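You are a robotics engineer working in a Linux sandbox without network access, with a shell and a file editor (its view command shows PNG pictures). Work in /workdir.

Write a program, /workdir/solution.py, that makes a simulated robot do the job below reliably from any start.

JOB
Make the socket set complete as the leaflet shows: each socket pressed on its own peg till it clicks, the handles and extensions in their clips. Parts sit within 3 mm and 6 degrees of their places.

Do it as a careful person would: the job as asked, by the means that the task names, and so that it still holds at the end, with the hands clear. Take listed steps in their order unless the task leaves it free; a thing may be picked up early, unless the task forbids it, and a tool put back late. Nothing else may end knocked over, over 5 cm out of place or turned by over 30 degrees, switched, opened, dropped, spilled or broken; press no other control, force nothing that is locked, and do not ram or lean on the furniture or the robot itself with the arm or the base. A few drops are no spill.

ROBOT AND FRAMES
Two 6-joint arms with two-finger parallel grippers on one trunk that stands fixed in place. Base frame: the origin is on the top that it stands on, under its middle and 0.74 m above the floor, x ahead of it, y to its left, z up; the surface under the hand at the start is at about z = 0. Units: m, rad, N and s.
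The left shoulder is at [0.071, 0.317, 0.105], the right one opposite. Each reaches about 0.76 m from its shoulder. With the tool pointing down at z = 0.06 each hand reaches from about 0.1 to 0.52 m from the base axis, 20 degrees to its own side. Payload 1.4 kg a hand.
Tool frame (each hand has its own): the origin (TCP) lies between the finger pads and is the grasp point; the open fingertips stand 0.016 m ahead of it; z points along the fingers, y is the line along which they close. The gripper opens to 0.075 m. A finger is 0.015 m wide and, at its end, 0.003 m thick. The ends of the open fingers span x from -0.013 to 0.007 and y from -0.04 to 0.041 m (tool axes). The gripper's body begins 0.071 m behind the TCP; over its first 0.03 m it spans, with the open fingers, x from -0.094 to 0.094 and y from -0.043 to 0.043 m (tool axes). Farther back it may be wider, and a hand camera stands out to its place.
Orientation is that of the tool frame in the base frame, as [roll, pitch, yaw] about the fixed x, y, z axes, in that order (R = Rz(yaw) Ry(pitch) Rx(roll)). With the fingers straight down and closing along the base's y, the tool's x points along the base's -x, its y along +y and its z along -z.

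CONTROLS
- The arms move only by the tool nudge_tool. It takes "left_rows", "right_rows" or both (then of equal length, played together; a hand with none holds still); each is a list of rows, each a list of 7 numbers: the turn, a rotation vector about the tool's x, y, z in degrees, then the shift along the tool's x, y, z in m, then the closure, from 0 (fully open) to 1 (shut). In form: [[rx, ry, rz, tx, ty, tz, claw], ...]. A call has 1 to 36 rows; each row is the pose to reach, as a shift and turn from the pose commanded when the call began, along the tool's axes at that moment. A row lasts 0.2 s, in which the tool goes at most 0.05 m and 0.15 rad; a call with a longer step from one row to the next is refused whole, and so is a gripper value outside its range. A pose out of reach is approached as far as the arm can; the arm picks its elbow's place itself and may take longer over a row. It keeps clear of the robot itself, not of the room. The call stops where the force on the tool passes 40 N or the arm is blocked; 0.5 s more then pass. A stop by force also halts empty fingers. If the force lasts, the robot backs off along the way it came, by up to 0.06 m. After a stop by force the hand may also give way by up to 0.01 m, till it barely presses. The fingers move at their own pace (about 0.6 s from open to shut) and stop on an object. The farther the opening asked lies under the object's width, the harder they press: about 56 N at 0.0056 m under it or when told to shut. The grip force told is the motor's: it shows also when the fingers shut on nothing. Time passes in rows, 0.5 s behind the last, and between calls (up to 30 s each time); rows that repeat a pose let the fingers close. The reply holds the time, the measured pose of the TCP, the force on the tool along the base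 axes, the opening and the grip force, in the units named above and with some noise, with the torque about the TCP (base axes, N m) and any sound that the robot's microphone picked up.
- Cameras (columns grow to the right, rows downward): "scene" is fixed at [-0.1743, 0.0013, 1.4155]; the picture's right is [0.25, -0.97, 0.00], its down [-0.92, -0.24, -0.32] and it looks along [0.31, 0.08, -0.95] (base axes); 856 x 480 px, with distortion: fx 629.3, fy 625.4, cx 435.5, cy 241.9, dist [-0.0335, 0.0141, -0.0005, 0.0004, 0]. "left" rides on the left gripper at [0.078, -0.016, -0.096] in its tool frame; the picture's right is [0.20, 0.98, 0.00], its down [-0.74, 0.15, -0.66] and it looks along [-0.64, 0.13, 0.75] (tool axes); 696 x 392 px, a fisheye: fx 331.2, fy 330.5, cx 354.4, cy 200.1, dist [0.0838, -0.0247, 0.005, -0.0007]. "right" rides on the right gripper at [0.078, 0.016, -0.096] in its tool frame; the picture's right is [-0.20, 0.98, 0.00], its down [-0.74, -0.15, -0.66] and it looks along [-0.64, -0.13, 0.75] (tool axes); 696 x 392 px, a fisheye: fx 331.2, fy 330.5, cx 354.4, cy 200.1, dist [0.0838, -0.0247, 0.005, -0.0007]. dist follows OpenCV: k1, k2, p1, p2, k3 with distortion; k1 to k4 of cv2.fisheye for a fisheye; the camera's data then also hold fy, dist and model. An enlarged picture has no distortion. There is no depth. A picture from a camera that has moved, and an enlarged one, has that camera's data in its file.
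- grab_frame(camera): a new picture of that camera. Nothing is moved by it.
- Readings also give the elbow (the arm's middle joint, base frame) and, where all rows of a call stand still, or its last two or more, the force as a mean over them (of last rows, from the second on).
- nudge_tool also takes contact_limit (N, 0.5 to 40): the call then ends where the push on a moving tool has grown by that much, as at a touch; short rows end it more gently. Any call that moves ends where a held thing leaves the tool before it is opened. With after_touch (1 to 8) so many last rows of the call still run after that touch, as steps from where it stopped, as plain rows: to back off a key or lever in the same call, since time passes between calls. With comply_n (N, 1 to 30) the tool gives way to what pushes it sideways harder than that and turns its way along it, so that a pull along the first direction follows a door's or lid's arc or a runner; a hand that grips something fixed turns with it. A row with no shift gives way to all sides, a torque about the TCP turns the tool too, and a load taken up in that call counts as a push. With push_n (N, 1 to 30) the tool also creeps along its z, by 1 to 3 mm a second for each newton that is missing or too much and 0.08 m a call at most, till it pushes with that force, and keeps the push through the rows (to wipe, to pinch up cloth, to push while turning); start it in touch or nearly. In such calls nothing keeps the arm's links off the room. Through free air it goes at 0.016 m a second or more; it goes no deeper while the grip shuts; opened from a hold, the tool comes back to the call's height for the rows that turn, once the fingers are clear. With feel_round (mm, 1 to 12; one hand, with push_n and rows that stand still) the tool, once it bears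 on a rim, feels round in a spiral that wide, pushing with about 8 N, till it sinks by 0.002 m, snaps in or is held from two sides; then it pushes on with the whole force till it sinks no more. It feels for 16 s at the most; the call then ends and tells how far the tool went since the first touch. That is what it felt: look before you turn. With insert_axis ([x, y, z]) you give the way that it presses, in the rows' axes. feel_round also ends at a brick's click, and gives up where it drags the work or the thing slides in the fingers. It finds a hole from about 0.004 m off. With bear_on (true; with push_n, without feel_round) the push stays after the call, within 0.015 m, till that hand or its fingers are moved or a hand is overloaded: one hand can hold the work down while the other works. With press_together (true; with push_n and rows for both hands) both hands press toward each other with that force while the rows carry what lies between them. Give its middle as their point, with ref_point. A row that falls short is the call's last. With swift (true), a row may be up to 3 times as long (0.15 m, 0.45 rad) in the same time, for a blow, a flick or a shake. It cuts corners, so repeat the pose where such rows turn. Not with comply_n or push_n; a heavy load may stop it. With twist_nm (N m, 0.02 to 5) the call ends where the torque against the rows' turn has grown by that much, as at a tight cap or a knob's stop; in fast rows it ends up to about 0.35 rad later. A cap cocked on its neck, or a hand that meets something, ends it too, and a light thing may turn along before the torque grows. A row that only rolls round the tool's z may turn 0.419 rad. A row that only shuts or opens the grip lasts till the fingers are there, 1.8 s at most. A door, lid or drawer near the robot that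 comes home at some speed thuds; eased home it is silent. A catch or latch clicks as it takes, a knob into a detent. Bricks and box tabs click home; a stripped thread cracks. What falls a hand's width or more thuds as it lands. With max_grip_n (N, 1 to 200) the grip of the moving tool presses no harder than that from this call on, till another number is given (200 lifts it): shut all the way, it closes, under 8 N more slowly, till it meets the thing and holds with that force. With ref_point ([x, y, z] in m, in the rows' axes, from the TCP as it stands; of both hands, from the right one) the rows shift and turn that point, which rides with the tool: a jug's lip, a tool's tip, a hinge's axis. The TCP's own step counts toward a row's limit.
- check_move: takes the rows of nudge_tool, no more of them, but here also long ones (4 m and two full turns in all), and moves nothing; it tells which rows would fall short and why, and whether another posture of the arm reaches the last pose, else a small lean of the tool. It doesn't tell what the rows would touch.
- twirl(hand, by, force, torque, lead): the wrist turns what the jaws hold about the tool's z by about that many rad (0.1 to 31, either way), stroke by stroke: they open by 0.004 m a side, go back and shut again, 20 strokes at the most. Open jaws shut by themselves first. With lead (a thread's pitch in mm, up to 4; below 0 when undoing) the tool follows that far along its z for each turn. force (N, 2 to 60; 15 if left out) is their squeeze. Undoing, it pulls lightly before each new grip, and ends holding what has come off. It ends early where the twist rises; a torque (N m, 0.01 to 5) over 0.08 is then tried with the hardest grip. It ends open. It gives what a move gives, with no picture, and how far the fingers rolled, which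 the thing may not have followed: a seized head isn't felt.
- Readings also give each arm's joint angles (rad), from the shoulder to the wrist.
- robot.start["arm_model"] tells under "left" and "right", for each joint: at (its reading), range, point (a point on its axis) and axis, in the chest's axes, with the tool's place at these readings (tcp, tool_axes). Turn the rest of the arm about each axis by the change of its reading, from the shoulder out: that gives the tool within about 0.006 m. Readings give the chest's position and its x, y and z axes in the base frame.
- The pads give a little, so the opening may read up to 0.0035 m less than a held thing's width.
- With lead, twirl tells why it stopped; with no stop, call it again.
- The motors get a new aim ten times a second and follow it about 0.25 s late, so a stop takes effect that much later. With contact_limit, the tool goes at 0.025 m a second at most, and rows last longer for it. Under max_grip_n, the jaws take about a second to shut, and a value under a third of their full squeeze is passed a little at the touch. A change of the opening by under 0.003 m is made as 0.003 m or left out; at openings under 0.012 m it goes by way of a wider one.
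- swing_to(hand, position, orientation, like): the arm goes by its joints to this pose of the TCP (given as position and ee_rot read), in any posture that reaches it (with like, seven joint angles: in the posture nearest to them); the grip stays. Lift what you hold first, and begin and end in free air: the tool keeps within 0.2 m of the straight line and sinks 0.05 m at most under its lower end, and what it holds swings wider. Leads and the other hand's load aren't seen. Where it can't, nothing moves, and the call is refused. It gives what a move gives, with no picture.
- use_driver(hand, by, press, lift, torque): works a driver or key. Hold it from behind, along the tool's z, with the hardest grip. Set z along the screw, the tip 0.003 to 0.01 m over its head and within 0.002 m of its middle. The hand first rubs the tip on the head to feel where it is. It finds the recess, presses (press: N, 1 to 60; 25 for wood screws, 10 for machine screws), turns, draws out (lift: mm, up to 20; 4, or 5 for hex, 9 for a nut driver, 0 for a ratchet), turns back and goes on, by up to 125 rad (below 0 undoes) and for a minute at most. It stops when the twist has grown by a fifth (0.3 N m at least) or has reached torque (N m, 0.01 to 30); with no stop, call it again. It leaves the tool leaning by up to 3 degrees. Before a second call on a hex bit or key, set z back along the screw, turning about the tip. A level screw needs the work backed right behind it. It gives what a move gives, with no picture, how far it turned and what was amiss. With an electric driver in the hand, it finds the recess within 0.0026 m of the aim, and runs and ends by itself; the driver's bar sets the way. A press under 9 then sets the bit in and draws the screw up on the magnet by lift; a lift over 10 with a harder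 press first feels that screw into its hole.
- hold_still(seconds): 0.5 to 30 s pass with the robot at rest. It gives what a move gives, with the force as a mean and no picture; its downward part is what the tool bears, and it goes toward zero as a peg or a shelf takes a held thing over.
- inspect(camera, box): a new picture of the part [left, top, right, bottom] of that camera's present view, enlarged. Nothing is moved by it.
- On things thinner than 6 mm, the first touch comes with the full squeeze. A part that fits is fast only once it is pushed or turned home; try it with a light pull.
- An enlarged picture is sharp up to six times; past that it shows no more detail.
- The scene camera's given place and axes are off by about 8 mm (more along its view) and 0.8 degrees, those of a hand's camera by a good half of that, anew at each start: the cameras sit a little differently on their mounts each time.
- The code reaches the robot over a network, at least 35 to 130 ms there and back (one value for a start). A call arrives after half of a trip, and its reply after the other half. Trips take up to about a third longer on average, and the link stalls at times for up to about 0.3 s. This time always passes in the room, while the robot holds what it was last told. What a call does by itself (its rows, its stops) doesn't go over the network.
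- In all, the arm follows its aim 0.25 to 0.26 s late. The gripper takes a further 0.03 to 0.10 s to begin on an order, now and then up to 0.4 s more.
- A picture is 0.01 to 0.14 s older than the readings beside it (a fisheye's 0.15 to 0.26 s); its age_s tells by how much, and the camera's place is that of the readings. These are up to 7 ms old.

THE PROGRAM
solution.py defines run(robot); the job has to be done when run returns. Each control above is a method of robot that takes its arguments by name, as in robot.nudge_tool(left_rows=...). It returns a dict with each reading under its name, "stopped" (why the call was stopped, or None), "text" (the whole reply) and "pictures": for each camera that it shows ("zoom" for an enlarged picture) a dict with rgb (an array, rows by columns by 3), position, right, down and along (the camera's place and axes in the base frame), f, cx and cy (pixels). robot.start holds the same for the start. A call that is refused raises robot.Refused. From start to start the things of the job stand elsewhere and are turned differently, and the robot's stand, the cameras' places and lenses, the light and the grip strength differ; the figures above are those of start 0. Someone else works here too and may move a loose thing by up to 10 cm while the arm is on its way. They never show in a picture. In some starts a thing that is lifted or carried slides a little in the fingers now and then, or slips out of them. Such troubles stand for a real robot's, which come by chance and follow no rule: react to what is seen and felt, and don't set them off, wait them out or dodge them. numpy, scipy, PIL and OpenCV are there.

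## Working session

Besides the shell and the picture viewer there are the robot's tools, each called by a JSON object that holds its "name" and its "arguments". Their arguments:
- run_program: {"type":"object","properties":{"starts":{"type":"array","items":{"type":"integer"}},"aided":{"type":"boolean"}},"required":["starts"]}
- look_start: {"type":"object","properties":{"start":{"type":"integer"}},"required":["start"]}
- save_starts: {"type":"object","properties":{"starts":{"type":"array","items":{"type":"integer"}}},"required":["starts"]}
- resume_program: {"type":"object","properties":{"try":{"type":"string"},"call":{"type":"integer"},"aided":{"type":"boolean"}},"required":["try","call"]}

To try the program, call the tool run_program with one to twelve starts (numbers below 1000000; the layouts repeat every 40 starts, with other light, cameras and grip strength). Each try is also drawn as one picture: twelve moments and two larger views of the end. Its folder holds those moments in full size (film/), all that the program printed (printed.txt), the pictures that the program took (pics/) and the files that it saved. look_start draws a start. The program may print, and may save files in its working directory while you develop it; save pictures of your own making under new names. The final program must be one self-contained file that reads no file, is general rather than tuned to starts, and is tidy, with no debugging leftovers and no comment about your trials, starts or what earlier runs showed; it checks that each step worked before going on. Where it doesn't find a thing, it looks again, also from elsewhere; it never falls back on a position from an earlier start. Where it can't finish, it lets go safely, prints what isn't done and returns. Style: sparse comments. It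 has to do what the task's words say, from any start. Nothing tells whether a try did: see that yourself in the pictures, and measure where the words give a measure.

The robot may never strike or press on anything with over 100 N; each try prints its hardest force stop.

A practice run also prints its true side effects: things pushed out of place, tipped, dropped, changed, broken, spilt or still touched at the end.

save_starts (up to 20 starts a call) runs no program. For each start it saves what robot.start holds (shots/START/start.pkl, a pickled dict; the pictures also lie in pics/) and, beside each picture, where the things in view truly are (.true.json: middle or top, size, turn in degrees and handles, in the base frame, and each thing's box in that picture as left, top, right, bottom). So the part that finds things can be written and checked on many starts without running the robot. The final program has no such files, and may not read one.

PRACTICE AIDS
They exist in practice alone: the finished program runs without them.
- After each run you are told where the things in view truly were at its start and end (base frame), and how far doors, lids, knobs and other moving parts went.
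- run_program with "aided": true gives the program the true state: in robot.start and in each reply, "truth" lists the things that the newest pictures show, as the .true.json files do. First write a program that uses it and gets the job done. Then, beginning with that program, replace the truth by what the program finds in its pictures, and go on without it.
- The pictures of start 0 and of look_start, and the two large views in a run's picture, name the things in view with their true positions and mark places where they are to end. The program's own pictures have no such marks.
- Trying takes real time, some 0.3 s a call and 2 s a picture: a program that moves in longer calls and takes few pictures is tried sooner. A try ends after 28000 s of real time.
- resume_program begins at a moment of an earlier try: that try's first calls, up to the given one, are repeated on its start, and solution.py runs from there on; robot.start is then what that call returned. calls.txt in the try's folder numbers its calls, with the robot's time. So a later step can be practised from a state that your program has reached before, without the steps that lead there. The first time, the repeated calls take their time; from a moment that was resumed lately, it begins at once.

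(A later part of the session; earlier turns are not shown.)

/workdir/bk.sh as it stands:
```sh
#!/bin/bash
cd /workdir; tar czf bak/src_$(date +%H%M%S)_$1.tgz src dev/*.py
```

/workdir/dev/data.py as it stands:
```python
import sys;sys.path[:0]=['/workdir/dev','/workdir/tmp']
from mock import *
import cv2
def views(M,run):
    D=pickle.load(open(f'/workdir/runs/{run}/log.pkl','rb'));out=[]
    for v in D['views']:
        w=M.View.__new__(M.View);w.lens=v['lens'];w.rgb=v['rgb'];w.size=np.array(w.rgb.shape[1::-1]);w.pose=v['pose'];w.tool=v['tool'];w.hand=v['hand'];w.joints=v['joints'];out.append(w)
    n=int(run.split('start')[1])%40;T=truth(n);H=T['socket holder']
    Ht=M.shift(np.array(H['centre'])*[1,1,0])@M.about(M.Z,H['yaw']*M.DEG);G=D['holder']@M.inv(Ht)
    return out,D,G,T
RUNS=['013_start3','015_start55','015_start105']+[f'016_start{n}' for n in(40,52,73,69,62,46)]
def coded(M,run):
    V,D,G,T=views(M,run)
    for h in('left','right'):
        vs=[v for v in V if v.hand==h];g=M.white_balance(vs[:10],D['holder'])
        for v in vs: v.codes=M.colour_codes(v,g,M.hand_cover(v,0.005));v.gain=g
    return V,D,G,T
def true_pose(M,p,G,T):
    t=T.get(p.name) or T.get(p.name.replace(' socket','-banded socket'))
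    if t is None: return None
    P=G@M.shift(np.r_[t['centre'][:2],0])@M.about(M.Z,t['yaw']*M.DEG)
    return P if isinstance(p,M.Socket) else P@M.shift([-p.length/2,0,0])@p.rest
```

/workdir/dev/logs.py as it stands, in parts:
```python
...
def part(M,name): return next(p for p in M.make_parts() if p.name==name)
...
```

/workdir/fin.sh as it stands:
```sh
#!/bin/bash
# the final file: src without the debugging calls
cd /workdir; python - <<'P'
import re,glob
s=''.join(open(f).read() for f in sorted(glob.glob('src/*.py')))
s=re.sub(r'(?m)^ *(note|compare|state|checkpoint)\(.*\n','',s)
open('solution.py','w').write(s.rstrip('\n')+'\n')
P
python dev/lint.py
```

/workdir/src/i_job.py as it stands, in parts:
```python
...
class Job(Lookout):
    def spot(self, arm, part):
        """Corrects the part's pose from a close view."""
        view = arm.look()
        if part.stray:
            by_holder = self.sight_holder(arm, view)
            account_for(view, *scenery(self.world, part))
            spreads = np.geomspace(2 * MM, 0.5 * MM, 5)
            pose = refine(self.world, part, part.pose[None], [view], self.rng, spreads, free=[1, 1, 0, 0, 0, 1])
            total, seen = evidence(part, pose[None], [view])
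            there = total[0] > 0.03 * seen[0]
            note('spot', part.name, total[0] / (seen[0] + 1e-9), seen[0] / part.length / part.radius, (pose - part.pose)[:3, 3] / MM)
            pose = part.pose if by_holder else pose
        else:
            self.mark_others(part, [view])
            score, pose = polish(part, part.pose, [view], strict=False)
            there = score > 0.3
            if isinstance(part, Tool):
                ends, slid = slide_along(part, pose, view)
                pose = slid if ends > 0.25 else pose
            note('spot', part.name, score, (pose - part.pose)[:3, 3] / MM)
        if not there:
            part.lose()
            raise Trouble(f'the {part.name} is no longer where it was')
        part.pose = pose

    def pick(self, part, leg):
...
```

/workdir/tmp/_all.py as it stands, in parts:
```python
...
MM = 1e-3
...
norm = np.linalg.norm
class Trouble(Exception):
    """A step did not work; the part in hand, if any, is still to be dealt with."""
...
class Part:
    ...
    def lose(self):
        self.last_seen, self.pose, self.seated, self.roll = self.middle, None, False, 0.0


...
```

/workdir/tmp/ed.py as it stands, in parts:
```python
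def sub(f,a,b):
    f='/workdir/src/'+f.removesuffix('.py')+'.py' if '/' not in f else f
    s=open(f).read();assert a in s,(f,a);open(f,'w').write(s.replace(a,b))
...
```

```bash
cd /workdir && cat tmp/ed.py && python - <<'P'
import sys; sys.path.insert(0,'tmp')
from ed import sub
sub('src/i_job.py','''        if not there:
            part.lose()
            raise Trouble(f'the {part.name} is no longer where it was')
        part.pose = pose
''','''        # Its neighbours can hide a part from this view, so one that was found anew at the same place is taken on trust.
        if there:
            part.pose = pose
        elif part.last_seen is None or norm(part.middle - part.last_seen) > 8 * MM:
            part.lose()
            raise Trouble(f'the {part.name} is no longer where it was')
''')
P
sed -n 9,42p src/i_job.py; cat src/e_arm.py | sed -n 1,240p
```

```text
def sub(f,a,b):
    f='/workdir/src/'+f.removesuffix('.py')+'.py' if '/' not in f else f
    s=open(f).read();assert a in s,(f,a);open(f,'w').write(s.replace(a,b))
def cut(f,a,b,new):
    f='/workdir/src/'+f.removesuffix('.py')+'.py';s=open(f).read();i=s.index(a);j=s.index(b,i) if b else len(s);open(f,'w').write(s[:i]+new+s[j:])
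class Job(Lookout):
    def spot(self, arm, part):
        """Corrects the part's pose from a close view."""
        view = arm.look()
        if part.stray:
            by_holder = self.sight_holder(arm, view)
            account_for(view, *scenery(self.world, part))
            spreads = np.geomspace(2 * MM, 0.5 * MM, 5)
            pose = refine(self.world, part, part.pose[None], [view], self.rng, spreads, free=[1, 1, 0, 0, 0, 1])
            total, seen = evidence(part, pose[None], [view])
            there = total[0] > 0.03 * seen[0]
            note('spot', part.name, total[0] / (seen[0] + 1e-9), seen[0] / part.length / part.radius, (pose - part.pose)[:3, 3] / MM)
            pose = part.pose if by_holder else pose
        else:
            self.mark_others(part, [view])
            score, pose = polish(part, part.pose, [view], strict=False)
            there = score > 0.3
            if isinstance(part, Tool):
                ends, slid = slide_along(part, pose, view)
                pose = slid if ends > 0.25 else pose
            note('spot', part.name, score, (pose - part.pose)[:3, 3] / MM)
        # Its neighbours can hide a part from this view, so one that was found anew at the same place is taken on trust.
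        if there:
            part.pose = pose
        elif part.last_seen is None or norm(part.middle - part.last_seen) > 8 * MM:
            part.lose()
            raise Trouble(f'the {part.name} is no longer where it was')

    def pick(self, part, leg):
        arm, grip = leg.arm, inv(part.pose) @ leg.source
        opening = leg.grasp.width + (TAKING_SPARE if leg.merit > TIGHT else LEAVING_SPARE)
        self.travel(arm, arm.joints_for(hovering(arm, leg.source)), opening)
        self.spot(arm, part)
        compare(self, part, part.pose)
# ---------------------------------------------------------------- an arm

FULL_OPENING = 75 * MM


class Arm:
    """Moves one arm in true poses, making up for its friction and for the errors of its readings."""
    FRICTION = np.array([9, 15, 16, 12, 12, 13]) * 1e-3
    STIFFNESS = np.array([80, 80, 80, 10, 10, 10])
    PLAY = np.array([3.2, 1.4, 1.1, 2.6, 3.6, 6.2]) * 1e-3
    # Spread of the errors: twist of the base, joint offsets, twist of the camera's mount.
    SPREAD = np.array([25, 25, 8, 20, 20, 25, 5, 20, 20, 70, 30, 60, 2, 2, 7, 6, 6, 6]) * 1e-3
    REPEATABILITY = np.array([0.5, 0.5, 0.5, 2.7, 2.7, 2.7]) * 1e-3

    def __init__(self, robot, hand):
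        self.robot, self.hand, self.reply = robot, hand, robot.start
        self.side = 1 if hand == 'left' else -1
        model = robot.start['arm_model'][hand]
        self.read_base = shift(np.add([*model['point'][0][:2], model['point'][1][2]], robot.start['chest position']))
        self.read_mount = inv(self.read_pose()) @ camera_pose(robot.start['pictures'][hand])
        self.lens = View(robot.start['pictures'][hand])
        self.gain = np.ones(3, np.float32)
        self.errors = np.zeros(len(self.SPREAD))
        self.sightings = []
        self.refused = []
        self.aim, self.aim_known = self.joints, False
        self.edges = np.array([-self.FRICTION, self.FRICTION])
        self.opening = FULL_OPENING
        self.held = None
        self.hold = None
        self.width = 0.0
        self.sounds = ''

    def reading(self, name):
        return self.reply[f'{self.hand}_{name}']

    def read_pose(self):
        T = shift(self.reading('position'))
        T[:3, :3] = Rotation.from_euler('xyz', self.reading('ee_rot')).as_matrix()
        return T

    @property
    def joints(self):
        return inverse(inv(self.read_base) @ self.read_pose())

    @property
    def base(self):
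        return self.read_base @ untwist(self.errors[:6])

    @property
    def mount(self):
        return self.read_mount @ untwist(self.errors[12:])

    @property
    def pose(self):
        return self.pose_for(self.with_play(self.joints))

    @property
    def parking(self):
        return inverse(downward([0.16, 0, 0.05], 0, 0.06)) - self.errors[6:12]

    @property
    def clicked(self):
        return 'snap' in self.sounds or 'click' in self.sounds

    def with_play(self, q):
        return q + self.PLAY * np.tanh((q - self.aim) / 0.003)

    def pose_for(self, q):
        return self.base @ forward(q + self.errors[6:12])

    def joints_for(self, T):
        return inverse(inv(self.base) @ T) - self.errors[6:12]

    def reaches(self, T, room=0.05):
        q = self.joints_for(T)
        return np.minimum(joint_room(q), joint_room(q + self.errors[6:12])) > room

    # -- seeing

    def look(self, box=None):
        if box is None:
            view = View(self.robot.grab_frame(camera=self.hand)['pictures'][self.hand])
        else:
            view = View(self.robot.inspect(camera=self.hand, box=[int(b) for b in box])['pictures']['zoom'])
        view.joints = self.with_play(inverse(inv(self.read_base) @ view.read_pose @ inv(self.read_mount)))
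        view.arm, view.opening = self, self.reading('gripper_width')
        return self.place_view(view)

    def place_view(self, view):
        view.tool = self.pose_for(view.joints)
        view.pose = view.tool @ self.mount
        view.gain = self.gain
        view.codes = view.backdrop = np.where(hand_cover(view), np.int32(-1), colour_codes(view.smooth(0.6)))
        return view

    def calibrate(self, q, camera, information):
        """Adds a measured camera pose and fits the arm's errors to all of them."""
        covariance = inv(information + np.eye(6)) + np.diag(self.REPEATABILITY ** 2)
        self.sightings.append((q, camera, np.linalg.cholesky(inv(covariance)).T))
        joints, cameras, weights = map(np.array, zip(*self.sightings))

        def misses(e):
            tools = self.read_base @ untwist(e[:6]) @ forward(joints + e[6:12])
            miss = twist(inv(tools) @ cameras @ inv(self.read_mount @ untwist(e[12:])))
            return np.r_[(weights @ miss[..., None]).ravel(), e / self.SPREAD]

        self.errors = least_squares(misses, self.errors, loss='huber', f_scale=2.5, x_scale=self.SPREAD).x

    # -- moving

    def command(self, control, **arguments):
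        try:
            self.reply = getattr(self.robot, control)(**arguments)
        except self.robot.Refused as refusal:
            raise Trouble(f'the {self.hand} arm refused a move: {refusal}') from None
        self.sounds += ''.join(line for line in self.reply['text'].splitlines() if 'heard' in line)
        if self.held and self.reading('gripper_width') < self.width - 4 * MM or 'left the tool' in (self.reply['stopped'] or ''):
            self.aim, self.aim_known = self.joints, False
            part, self.held = self.held, None
            if part:
                part.pose = self.pose @ self.hold
                part.lose()
            raise Trouble(f'the {part.name if part else "load"} slipped out of the {self.hand} hand')

    def resync(self, rise=0.0):
        """Commands an absolute pose, for when the commanded pose is not known."""
        T = shift(Z * rise) @ self.read_pose()
        self.command('swing_to', hand=self.hand, position=T[:3, 3].tolist(), like=self.reading('joint angles'),
                     orientation=Rotation.from_matrix(T[:3, :3]).as_euler('xyz').tolist())
        self.aim, self.aim_known = inverse(inv(self.read_base) @ T), not self.reply['stopped']

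    def send(self, aims, opening=None):
        """Plays joint aims as rows, split so that no row and no call is too long."""
        self.opening = self.opening if opening is None else min(opening, FULL_OPENING)
        rows = [self.aim]
        for aim in np.clip(aims, LOWEST + 0.002, HIGHEST - 0.002):
            step = twist(inv(forward(rows[-1])) @ forward(aim))
            count = int(max(norm(step[:3]) / 0.04, norm(step[3:]) / 0.125)) + 1
            rows.extend(np.linspace(rows[-1], aim, count + 1)[1:])
        for first in range(1, len(rows), 36):
            chunk = np.array(rows[first:first + 36])
            moves = twist(inv(forward(self.aim)) @ forward(chunk))
            table = np.c_[moves[:, 3:] / DEG, moves[:, :3], np.full(len(chunk), 1 - self.opening / FULL_OPENING)]
            self.command('nudge_tool', **{f'{self.hand}_rows': table.tolist()})
            self.aim = chunk[-1]
            guarded = "robot's body" in self.reply['text']
            if guarded:
                self.refused.append(chunk[abs(chunk - self.joints).max(1).argmin()])
            if guarded or self.reply['stopped'] or abs(self.joints - self.aim).max() > 0.25:
                self.aim, self.aim_known = self.joints, False
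                raise Trouble(f'the {self.hand} arm stopped: {self.reply["stopped"] or "short of its aim"}')

    def yielding(self, q, point, force):
        """How far the joints give way to a force on a point of the tool."""
        frames = joint_frames(q)
        point = at(frames[-1], point)
        torques = [(frame[..., :3, :3] @ axis * np.cross(point - frame[..., :3, 3], force)).sum(-1)
                   for frame, axis in zip(frames, AXES)]
        return np.stack(torques, -1) / self.STIFFNESS

    def sag(self, q):
        if self.held is None:
            return np.zeros(6)
        return self.yielding(q, at(self.hold, Z * self.held.balance), -Z * self.held.weight)

    def follow(self, path, opening=None, learn=True):
        """Leads each joint by its friction and its load, so that the arm itself passes through the path."""
        aims, rest, lead = [], self.with_play(self.joints), np.zeros(6)
        ahead = self.aim - rest + self.sag(rest)
        for q in path:
            moving = abs(q - rest) > 0.002
            lead = np.where(moving, np.sign(q - rest), lead)
            rest = np.where(moving, q, rest)
            ahead = np.where(lead, np.where(lead > 0, self.edges[1], self.edges[0]) + lead * self.PLAY, ahead)
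            aims.append(rest + ahead - self.sag(q))
        self.send(aims + aims[-1:], opening)
        if learn:
            lag = np.clip(rest + lead * self.PLAY - self.joints, -0.02, 0.02)
            self.edges += 0.5 * lag * np.array([lead < 0, lead > 0])

    def line(self, goal, step=0.015, learn=True):
        """Moves the tool along a straight line."""
        start = self.pose
        move = twist(inv(start) @ goal)
        count = int(max(norm(move[:3]) / step, norm(move[3:]) / 0.08)) + 1
        parts = np.r_[np.arange(1, count), count - 0.3, count] / count
        path = self.joints_for(start @ untwist(np.outer(parts, move)))
        if joint_room(path[-1]) < 0:
            raise Trouble(f'a pose is out of reach for the {self.hand} arm')
        self.follow(path, learn=learn)

    def settle(self, goal, point, tolerance, tries=5):
        """Repeats the move until a point of the tool is near enough to where the goal has it; False if something bears it up."""
        edges = self.edges.copy()
        for _ in range(tries):
            self.line(goal)
            miss = at(self.pose, point) - at(goal, point)
            note('     in', miss / MM)
            if norm(miss * [1, 1, 0.6]) < tolerance:
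                break
        blocked = miss[2] > 3.5 * MM and norm(miss) > 5.5 * MM
        self.edges = edges if blocked else self.edges
        return not blocked

    def swing(self, waypoints, opening=None):
        """Moves joint by joint through the waypoints."""
        path = [self.joints]
        for q in waypoints:
            span = max(abs(q - path[-1]).max() / 0.08, norm((forward(q) - forward(path[-1]))[:3, 3]) / 0.03)
            count = int(span) + 1
            path.extend(path[-1] + np.outer(np.r_[np.arange(1, count), count - 0.3, count] / count, q - path[-1]))
        self.follow(path[1:], opening)

    def push(self, point, force):
        """Presses on with a point of the tool from where it stands, by aiming past it."""
        q = self.joints_for(shift(unit(force) * 3 * MM) @ self.pose)
        way = q - self.with_play(self.joints)
        lead = np.where(way > 0, self.edges[1], self.edges[0]) * (abs(way) > 0.002)
        try:
            self.send([q + lead - self.sag(q) + self.yielding(q, point, force)] * 2)
        except Trouble:
            if self.held is None or not self.clicked:
                raise

    def relax(self):
        """Stops pressing on whatever the tool touches, so that the hand stays still when it opens."""
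        self.send([self.joints + self.edges.mean(0)] * 2)

    def set_opening(self, opening):
        self.send([self.aim] * 3, opening)
```

```bash
cd /workdir && cat src/g_plan.py; cat dev/smoke.py | head -60; cat ev.sh
```

```text
# ---------------------------------------------------------------- grasps

TIP = 16 * MM
HOVER = 40 * MM
TAKING_SPARE, LEAVING_SPARE = 13 * MM, 7 * MM
TIGHT = -10  # merits below this are of grasps that may brush something
WEDGED = -23  # below this, a seated neighbour is taken off to make room
HOVER_EYE = np.array([0.078, 0, -0.136])


def raised(T, height):
    return shift(np.multiply.outer(height, Z)) @ T


def hovering(arm, T, height=HOVER):
    """The tool's pose so high above T. Fingers that point at the arm's own foot also draw back from it."""
    back = -T[..., :3, 2] * [1, 1, 0]
    inward = (back * unit((T - arm.base)[..., :3, 3] * [1, 1, 0])).sum(-1, keepdims=True)
    return shift(np.asarray(height)[..., None] * (Z + back * np.clip((inward - 0.42) / 0.1, 0, 1))) @ T


@dataclass
class Grasp:
    hold: np.ndarray  # the part's pose in the tool's frame
    width: float
    cost: float


def crosswise(along, flip, tilt, roll, beyond):
    """The hand's pose across a tool, with the fingertips so far beyond its axis."""
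    return (about(Z, roll) @ shift(Z * along) @ about(Y, -np.pi / 2) @ about(Z, flip)
            @ shift(Z * beyond) @ about(Y, -tilt) @ shift(-Z * TIP))


def tool_grasps(part, rolls, freedom=0):
    """Grasps across a tool: at its usual grips, from which the camera sees its borders, else near its balance, else anywhere."""
    grips, tilts, depths = part.grips, [0, 15, 28], [5.5 * MM, 11 * MM]
    if freedom == 1:
        grips = np.r_[grips, part.balance + np.arange(-40, 41, 10) * MM]
    elif freedom == 2:
        grips, tilts, depths = np.arange(8 * MM, part.length, 12 * MM), [-30, -15, 0, 15, 30, 45], [5.5 * MM]
    grips = [z for z in grips if any(z0 + 5 * MM < z < z1 - 5 * MM and colour for z0, z1, _, colour in part.sections)]
    found = []
    for along, flip, tilt, roll, depth in grid(grips, [0, np.pi], np.multiply(tilts, DEG), np.multiply(rolls, DEG), depths):
        radius = part.radius_at(along)
        beyond = min(at(part.rest, Z * along)[2] - 6 * MM * abs(tilt) - abs(roll) * (radius + 6 * MM) - 0.5 * MM, depth)
        tool = crosswise(along, flip, tilt, roll, beyond)
        sights = unit(apply(inv(tool), [Z * corners[0, 0] for _, corners in part.borders]) - HOVER_EYE)
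        steepness = ((1 - (sights @ tool[2, :3]) ** 2) ** 2 * (sights[:, 0] < -0.2)).max()
        cost = 100 * abs(along - part.balance) if freedom else 5 * (1 - steepness)
        found.append(Grasp(inv(tool), 2 * radius, 12 * abs(roll) + 3 * abs(tilt - 10 * DEG) + (depth < 6 * MM) + cost))
    return found


def socket_grasps(part, leans, anywhere=False):
    """Grasps at the given angles between the fingers and the way from the socket's top to its foot."""
    narrow = part.top_radius < part.sections[0][2] and not part.deep
    places = np.arange(max(part.balance, 30 * MM) - 10 * MM * part.deep, part.length - 7 * MM, 10 * MM)
    if anywhere:
        places = [z for z in np.arange(5 * MM, part.length - 3 * MM, 5 * MM)
                  if part.radius_at(z - 6 * MM) < part.radius_at(z) + 1.5 * MM]
    elif narrow:
        places = [10 * MM]
    found = []
    for lean in np.multiply(leans, DEG):
        if abs(np.sin(lean)) > 0.85:
            offsets = [(along, 0, depth, 300 * (8 * MM - depth) + 150 * anywhere * abs(along - part.balance))
                       for along, depth in grid(places, [4 * MM, 8 * MM])]
        else:
            along = 12 * MM if abs(lean) > 2 else part.length - (13 if narrow else 17) * MM
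            offsets = [(along, -6 * MM * min(np.sin(lean), 0), 0, 4 * abs(np.arctan(np.tan(lean)) - 15 * DEG))]
        for along, aside, depth, cost in offsets:
            tool = shift(Z * along) @ about(Y, np.pi - lean) @ shift([aside, 0, depth - TIP])
            found.append(Grasp(inv(tool), 2 * part.radius_at(along), cost))
    return found


def end_grasps(part):
    """Grasps of a lying socket by its two ends."""
    return [Grasp(inv(shift(Z * part.length / 2) @ about(X, side * np.pi / 2) @ shift([aside, 0, depth - TIP])),
                  part.length, 5 + 4 * part.deep + 400 * (abs(aside) + 4 * MM - depth))
            for side, aside, depth in grid([-1, 1], [-4 * MM, 0, 4 * MM], [0, 4 * MM])]


def present_stance(part, freedom=0):
    """The part's present way of resting on the table, and the grasps for moving it so."""
    if isinstance(part, Tool):
        freedom = max(freedom, part.stray)
        return part.rest, tool_grasps(part, [0, -12, 12, -30, 30] if freedom else [0, -12, 12], freedom)
    if not part.toppled:
        return part.rest, socket_grasps(part, [-45, -36, -24, -12, 0, 10, 20, 30, 40])
    if part.pose[2, 2] < -0.7:
        return part.upside_down, socket_grasps(part, [-170, -160, 170])
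    grasps = socket_grasps(part, [-140, -115, -90, -65, -45, 45, 65, 90, 115, 140], freedom > 0)
    return part.on_its_side, grasps + end_grasps(part) * (freedom > 1)


def next_stance(part):
    """The way of resting that rights a toppled part by one step, and the grasps for turning it so."""
    if isinstance(part, Ratchet):
        way = np.sign(part.roll)
        return raised(part.rest, 9 * MM) @ about(Z, -way * 78 * DEG), tool_grasps(part, way * np.array([30, 36]))
    leans = np.array([-56, -50, -44, -38, -25, 25, 38, 44, 50, 56])
    if part.pose[2, 2] < -0.7:
        return part.on_its_side, socket_grasps(part, np.sign(leans) * 180 - leans)
    edge = shift(X * part.sections[0][2])
    return edge @ about(Y, 0.45 * np.arctan2(edge[0, 3], part.balance)) @ inv(edge), socket_grasps(part, leans)


def approaches(world, arm, part, pose, grasps, seating=False):
    """For each grasp, the merit and the pose of the best tool pose for the part at this place."""
    spare = LEAVING_SPARE if seating else TAKING_SPARE
    spins = np.arange(36 if isinstance(part, Socket) else 1) * 10 * DEG
    tools = (pose @ about(Z, spins))[None] @ inv(np.array([grasp.hold for grasp in grasps]))[:, None]
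    merits = np.full(tools.shape[:2], -np.inf)
    possible = (tools[..., 2, 2] < -0.5) & arm.reaches(raised(tools, -4 * MM)) & arm.reaches(hovering(arm, tools))
    widths = np.array([grasp.width for grasp in grasps])
    for width in set(widths[possible.any(1)]):
        chosen = possible & (widths == width)[:, None]
        q = arm.joints_for(hovering(arm, tools[chosen], [[0], [0.012], [0.025], [HOVER]]))
        slack = world.slack(arm, q.reshape(-1, 6), width + spare, without=[part]).reshape(4, -1).min(0)
        slack = np.minimum(slack, world.slack(arm, q[0], width - 2 * MM, without=[part]))
        if seating:
            pressing = q[0] + arm.yielding(q[0], at(inv(tools[chosen]), at(pose, Z * part.datum)), -18 * Z)
            slack = np.minimum(slack, guard_slack(arm, pressing, width, np.zeros((0, 4))))
        strain = (2 * abs(q[0, :, 4]) + 0.7 * q[0, :, 5] ** 2 + 10 * np.maximum(0.2 - joint_room(q).min(0), 0))
        merit = 6 + np.minimum(slack, 9 * MM) / MM - strain
        merits[chosen] = np.select([slack > 1.5 * MM, slack > -4.5 * MM], [merit, 2 * (slack / MM + TIGHT) + merit], -np.inf)
    for tried in world.tried_grasps:
        merits -= 12 * (norm(at(tools - tried, Z * TIP), axis=-1) < 7 * MM) * (abs(tools[..., :3, 1] @ tried[:3, 1]) > 0.9)
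    best = merits.argmax(1)
    return merits[np.arange(len(best)), best], tools[np.arange(len(best)), best]


def options(world, part, pose, grasps, seating=False):
    return {arm: approaches(world, arm, part, pose, grasps, seating) for arm in world.arms}


@dataclass
class Leg:
    """One carry of a part by one arm."""
    merit: float = -np.inf
    part: Part = None
    arm: Arm = None
    grasp: Grasp = None
    source: np.ndarray = None
    target: np.ndarray = None
    rest: np.ndarray = None  # the part's pose at the end, if that is not its home


def best_of(legs):
    return max([Leg(), *legs], key=lambda leg: leg.merit)


def best_leg(part, grasps, sources, targets, rest=None):
    legs = []
    for arm in sources:
        merits = np.minimum(sources[arm][0], targets[arm][0]) - [grasp.cost for grasp in grasps]
        k = merits.argmax()
        legs.append(Leg(merits[k], part, arm, grasps[k], sources[arm][1][k], targets[arm][1][k], rest))
    return best_of(legs)


def resting_places(world, part, stance, rng, count):
    """Free poses on the table where the part can be set down for a new grip."""
    x, y, yaw = rng.uniform([0.13, -0.45, -np.pi], [0.45, 0.45, np.pi], (1500, 3)).T
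    poses = shift(np.c_[x, y + world.table_middle[1], 0 * x]) @ about(Z, yaw) @ shift(
        -at(stance, Z * part.length / 2) * [1, 1, 0]) @ stance
    axis = apply(poses, np.outer(np.linspace(0, part.length, 6), Z))
    things = world.fixtures() + world.obstacles([part])[1:]
    room = np.min([thing.distance(axis).min(1) for thing in things], 0) - part.radius
    reach = np.array([norm(axis.mean(1) - arm.base[:3, 3], axis=1) for arm in world.arms])
    ends = [part.pose, world.home(part)][:1 + (not part.toppled)]
    needed = np.argmin([norm(at(T, Z * part.length / 2) - [arm.base[:3, 3] for arm in world.arms], axis=1) for T in ends], 1)
    awkward = abs(reach[needed] - 0.32).max(0) + np.maximum(0.06 - room, 0) * 2 + 0.04 * rng.random(len(x))
    awkward += 0.1 * norm(axis.mean(1) - world.holder[:3, 3], axis=1)
    return poses[room > 0.02][np.argsort(awkward[room > 0.02])[:count]]


def plan_shift(world, part, rng, worth, to_beat=-np.inf):
    """The best carry to a free place on the table; worth tells how good a place is to go on from."""
    for freedom in range(3):
        stance, grasps = present_stance(part, freedom)
        sources = options(world, part, part.pose, grasps)
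        best, limit = Leg(), best_leg(part, grasps, sources, sources).merit
        if limit > (0 if freedom == 0 else TIGHT):
            break
    if limit > to_beat:
        for tried, pose in enumerate(resting_places(world, part, stance, rng, 40)):
            leg = best_leg(part, grasps, sources, options(world, part, pose, grasps), pose)
            if leg.merit > best.merit:
                leg.merit = min(leg.merit, worth(pose))
                best = best_of([best, leg])
            if best.merit > min(limit, 10) - 0.25 * tried:
                break
    return best if best.merit > to_beat else Leg()


def plan_leg(world, part, rng, whim, good_enough):
    """The next carry: of the part to its goal, else to a better place to go on from, else of a neighbour out of its way."""
    if part.stray:
        stance, grasps = next_stance(part) if part.toppled else present_stance(part)
        goals = [(pose, options(world, part, pose, grasps)) for pose in resting_places(world, part, stance, rng, 24)]
    elif world.neighbours(part, world.home(part), 3 * MM):
        return Leg()
    else:
        grasps = present_stance(part)[1]
        goals = [(None, options(world, part, world.home(part), grasps, seating=True))]
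    for grasp in grasps:
        grasp.cost += whim * rng.random()

    def onward(pose):
        sources = options(world, part, pose, grasps)
        return best_of(best_leg(part, grasps, sources, targets, rest) for rest, targets in goals)

    best = onward(part.pose)
    if best.merit < good_enough:
        best = best_of([best, plan_shift(world, part, rng, lambda pose: onward(pose).merit, best.merit + 3)])
    for neighbour in world.neighbours(part, part.pose, 0.07) + world.neighbours(part, part.pose, 0.012, seated=True):
        if best.merit < (WEDGED if neighbour.seated else TIGHT):
            best = best_of([best, plan_shift(world, neighbour, rng, lambda pose: 100 * norm(pose[:3, 3] - part.middle), TIGHT)])
    return best
"""Runs the logic on a kinematic mock, with made-up vision and random faults."""
import sys,collections;sys.path[:0]=['/workdir/dev']
from data import *
M=load('\nimport traceback\nNOTES=[]\ndef note(*a): NOTES.append(a)\ndef compare(*a): pass\ndef state(*a): pass\ndef checkpoint(*a): pass');from _all import *
n=int(sys.argv[1]);fault=float(sys.argv[2]);rng=np.random.default_rng(n);r=Robot(M,n);job=Job(r);w=job.world;t=time.time()
TRUE={p.name:true_pose(M,p,np.eye(4),r.truth) for p in w.parts}
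for i,(k,v) in enumerate(TRUE.items()):
    if v is None: TRUE[k]=shift([-.06+.025*i,r.holder()[1,3]+.53*(-1)**i,0])
keep=sys.argv[3].split(',') if len(sys.argv)>3 else None
M.search_holder=lambda *a:r.holder();M.search_leaflet=lambda v,H:H@shift(Y*.16);M.white_balance=lambda *a:np.ones(3,np.float32)
M.fit_edges=lambda view,e,start,*a,**k:Fit(start,np.eye(6)*1e6,500,.8 if rng.random()>fault else .2)
Arm.calibrate=lambda s,q,c,i:s.sightings.append((q,c,i))
def loc(part,views,spots,*a,**k): return (.8,TRUE[part.name])
def sk(world,part,views,spots,g):
    T=shift(part.last_seen*[1,1,0]) if part.last_seen is not None else shift(TRUE[part.name][:3,3]*[1,1,0])
    if rng.random()<fault: return .1,T
    if rng.random()<.6: return .5,TRUE[part.name]
    return .5,T@about(Z,rng.uniform(0,6))@shift(Z*.014)@part.stances[rng.integers(len(part.stances))]
M.account_for=lambda *a:None;M.seek=sk;M.refine=lambda w,p,poses,*a,**k:poses[0];M.evidence=lambda *a:(np.array([.5]),np.array([1.]));M.shaft_slope=lambda *a:0 if rng.random()>fault else .1
M.drive_roll=lambda *a:0.0 if rng.random()>.4 else rng.choice([-1,1])*1.745
M.locate=loc;M.polish=lambda part,pose,*a,**k:(.8 if rng.random()>fault else .1,pose);M.slide_along=lambda p,pose,v:(.5,pose)
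M.agreement=lambda part,poses,*a,**k:.8-abs(np.arange(len(poses))-len(poses)//2)*.01
pick=Job.pick
def _p(s,part,leg):
    r.grip[leg.arm.hand]=0;r.want=leg.grasp.width-.001;pick(s,part,leg)
Job.pick=_p;nud=r.nudge_tool
def _n(**k):
    h='left' if 'left_rows' in k else 'right';a=job.arms[h=='right'];c=k[h+'_rows'][-1][6]
    if c==1 and not a.held and r.width[h]>.01: r.grip[h]=r.want
    if c<1: r.grip[h]=0
    o=nud(**k);a.reply=o
    if a.held and isinstance(a.held,Socket) and norm(at(a.pose,a.hold[:3,3])-w.home(a.held)[:3,3])<.06 and (a.pose@a.hold)[2,3]<PLATE-.002 and rng.random()>fault: o['text']='heard: snap'
    if rng.random()<fault/8 and w.leaflet is not None and all(p.pose is not None for p in w.parts): o['stopped']='force';r.cmd={h:r.T(h) for h in r.cmd}
    if a.held and rng.random()<fault/10: r.grip[h]=0;o[h+'_gripper_width']=0;r.cmd={h:r.T(h) for h in r.cmd}
    return o
r.nudge_tool=_n
_sq=Job.square_up
def _q(s,R):
    r.want=.0115;_sq(s,R)
Job.square_up=_q
if keep:
    sv=Job.survey
    def _s(s):
        sv(s)
        if len(sys.argv)>4: R=w.parts[17];R.roll=np.float64(sys.argv[4])*DEG;R.stray=R.toppled
        for p in w.parts:
            if not any(p.name.startswith(k) for k in keep): p.pose,p.seated=w.home(p),True
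    Job.survey=_s
M.Job=lambda robot:job
if hasattr(M,'run'): M.run(r)
else: job.complete();job.withdraw()
print('left',[p.name for p in w.parts if not p.seated],'calls',r.calls,round(time.time()-t),'s',collections.Counter(' '.join(str(x)[:38] for x in a[:2]) for a in M.NOTES if a[0] in('TROUBLE','TOUR','NO WAY')),[a[1][-300:] for a in M.NOTES if a[0]=='PERSIST'])
import os
if os.environ.get('V'): print('; '.join(' '.join(str(np.round(x,1)) if not isinstance(x,str) else x[:25] for x in a) for a in M.NOTES if a[0] in('LEG','TROUBLE','NO WAY','  check')))
#!/bin/bash
# ev.sh RUNPREFIX : the unusual events of each run
for d in /workdir/runs/$1*; do echo "== $(basename $d)"; python - $d <<'PY'
import sys,re
last='';out=[];n=0;leg=''
for l in open(sys.argv[1]+'/notes.txt'):
    l=re.sub(' +',' ',l.strip());c,_,t=l.partition(' ');s=None
    if t.startswith('LEG'):
        leg=t[4:];n=0
        if 'rest' in t and 'socket' in t: s=t
    elif t.startswith('down'):
        n+=1
        if n>1: s=f'retry{n} '+leg.split(' socket')[0]
    elif t.startswith(('TROUBLE','TOUR','NO WAY')): s=t.replace('TROUBLE ','T ').replace('the ','').replace('is no longer where it was','gone').replace('something slipped out of','slip')[:70]
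    elif t.startswith('TEXT') and 'head pan' not in t and re.sub(r'TEXT \w+ ','',t)!='heard: snap': s=re.sub(r'TEXT \w+ ','',t)[:70]
    elif t.startswith('identify'):
        v=re.findall(r'[\d.]+',t)
        if int(c)>140 or not v or float(v[0])<5.5 or (len(v)>1 and float(v[1])>.75*float(v[0])): s='id '+t[9:].replace(' socket','')
    elif t.startswith('check'):
        v=[float(x) for x in t.split()[1:]]
        if v[0]<.45 or abs(v[1])>2.2: s=t
    if s: out.append(c+' '+s)
print('; '.join(out)[:int(sys.argv[2]) if len(sys.argv)>2 else 1900])
PY
done
```

```bash
cd /workdir && ./bk.sh trust; (timeout 400 python dev/smoke.py 3 0.15 red,pink,short,ratchet 2>&1 | tail -3) & (timeout 400 python dev/smoke.py 7 0.2 deep,grey 2>&1 | tail -3) & wait; ./fin.sh; awk 'length>130' solution.py | wc -l; grep -n -i -E "note\(|compare\(|state\(|checkpoint|traceback|truth|open\(" solution.py; wc -l solution.py
```

```text
Setback: the deep blue socket is no longer where it was.
The set is complete.
left [] calls 408 48 s Counter({'TROUBLE the right arm stopped: force': 1, 'TROUBLE the deep blue socket is no longer wher': 1}) []
Setback: the left arm stopped: force.
The set is complete.
left [] calls 707 149 s Counter({'TROUBLE the right arm stopped: force': 3, 'TROUBLE the ratchet handle is no longer where ': 1, 'TROUBLE the left arm stopped: force': 1}) []
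unused: []
0
2203 solution.py
```

```bash
cd /workdir && cat src/a_geom.py | head -40; cat dev/lint.py; nproc
```

```text
"""Completes the socket set with both arms, guided by the hand cameras.

Poses are 4x4 matrices. Each arm is calibrated against the printed holder, so that both work in the holder's world.
"""
from contextlib import suppress
from dataclasses import dataclass
from functools import cache

import cv2
import numpy as np
from scipy.optimize import least_squares
from scipy.spatial.transform import Rotation

MM = 1e-3
DEG = np.pi / 180
X, Y, Z = np.eye(3)
inv = np.linalg.inv
norm = np.linalg.norm


class Trouble(Exception):
    """A step did not work; the part in hand, if any, is still to be dealt with."""


def report(trouble):
    print(f'Setback: {trouble}.')


# ---------------------------------------------------------------- poses and kinematics

def shift(p):
    p = np.asarray(p, float)
    T = np.zeros(p.shape[:-1] + (4, 4)) + np.eye(4)
    T[..., :3, 3] = p
    return T


def turn(v):
    v = np.asarray(v, float)
    T = shift(0 * v)
import ast,sys,builtins,collections
src=open('/workdir/solution.py').read();tree=ast.parse(src);defs=collections.defaultdict(list)
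for n in ast.walk(tree):
    if isinstance(n,ast.ClassDef):
        for f in n.body:
            if isinstance(f,ast.FunctionDef): defs['.'+f.name].append(f)
for f in tree.body:
    if isinstance(f,ast.FunctionDef): defs[f.name].append(f)
def fits(f,c,m):
    a=f.args;names=[x.arg for x in a.args][m:];n=len(c.args);kw=[k.arg for k in c.keywords]
    if any(isinstance(x,ast.Starred) for x in c.args) or None in kw: return True
    if n>len(names) and not a.vararg: return False
    if any(k not in names[n:]+[x.arg for x in a.kwonlyargs] for k in kw) and not a.kwarg: return False
    return all(x in kw for x in names[n:len(names)-len(a.defaults)])
known=set(dir(builtins));attrs=set()
for n in ast.walk(tree):
    if isinstance(n,ast.Name) and isinstance(n.ctx,ast.Store): known.add(n.id)
    elif isinstance(n,(ast.FunctionDef,ast.ClassDef)): known.add(n.name);attrs.add(n.name)
    elif isinstance(n,ast.arg): known.add(n.arg)
    elif isinstance(n,ast.alias): known.add((n.asname or n.name).split('.')[0])
    elif isinstance(n,ast.ExceptHandler) and n.name: known.add(n.name)
    if isinstance(n,ast.Attribute) and isinstance(n.ctx,ast.Store): attrs.add(n.attr)
    if isinstance(n,ast.ClassDef): attrs|={t.id for s in n.body for t in ast.walk(s) if isinstance(t,ast.Name) and isinstance(t.ctx,ast.Store)}
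used=set()
for n in ast.walk(tree):
    if isinstance(n,ast.Call):
        k='.'+n.func.attr if isinstance(n.func,ast.Attribute) else getattr(n.func,'id',None)
        if k in defs and k not in('.__init__','.eye') and not any(fits(f,n,k[0]=='.') for f in defs[k]): print('CALL',n.lineno,ast.unparse(n)[:90])
    if isinstance(n,ast.Name) and isinstance(n.ctx,ast.Load):
        used.add(n.id)
        if n.id not in known: print('NAME',n.lineno,n.id)
    if isinstance(n,ast.Attribute) and isinstance(n.ctx,ast.Load):
        used.add('.'+n.attr)
        if getattr(n.value,'id','') in('arm','self','world','part','leg','view','fit') and n.attr not in attrs and n.attr[0]!='_': print('ATTR',n.lineno,n.attr)
top=[t.id for s in tree.body if isinstance(s,ast.Assign) for t in ast.walk(s) if isinstance(t,ast.Name) and isinstance(t.ctx,ast.Store)]
print('unused:',[k for k in [*defs,*top] if k not in used and '__' not in k and k not in('run','restore')])
2
```

```bash
cd /workdir && cp solution.py bak/final2.py && md5sum solution.py
```

```text
2e3e0d0a9a2a1dca9db99f4307984fc1  solution.py
```

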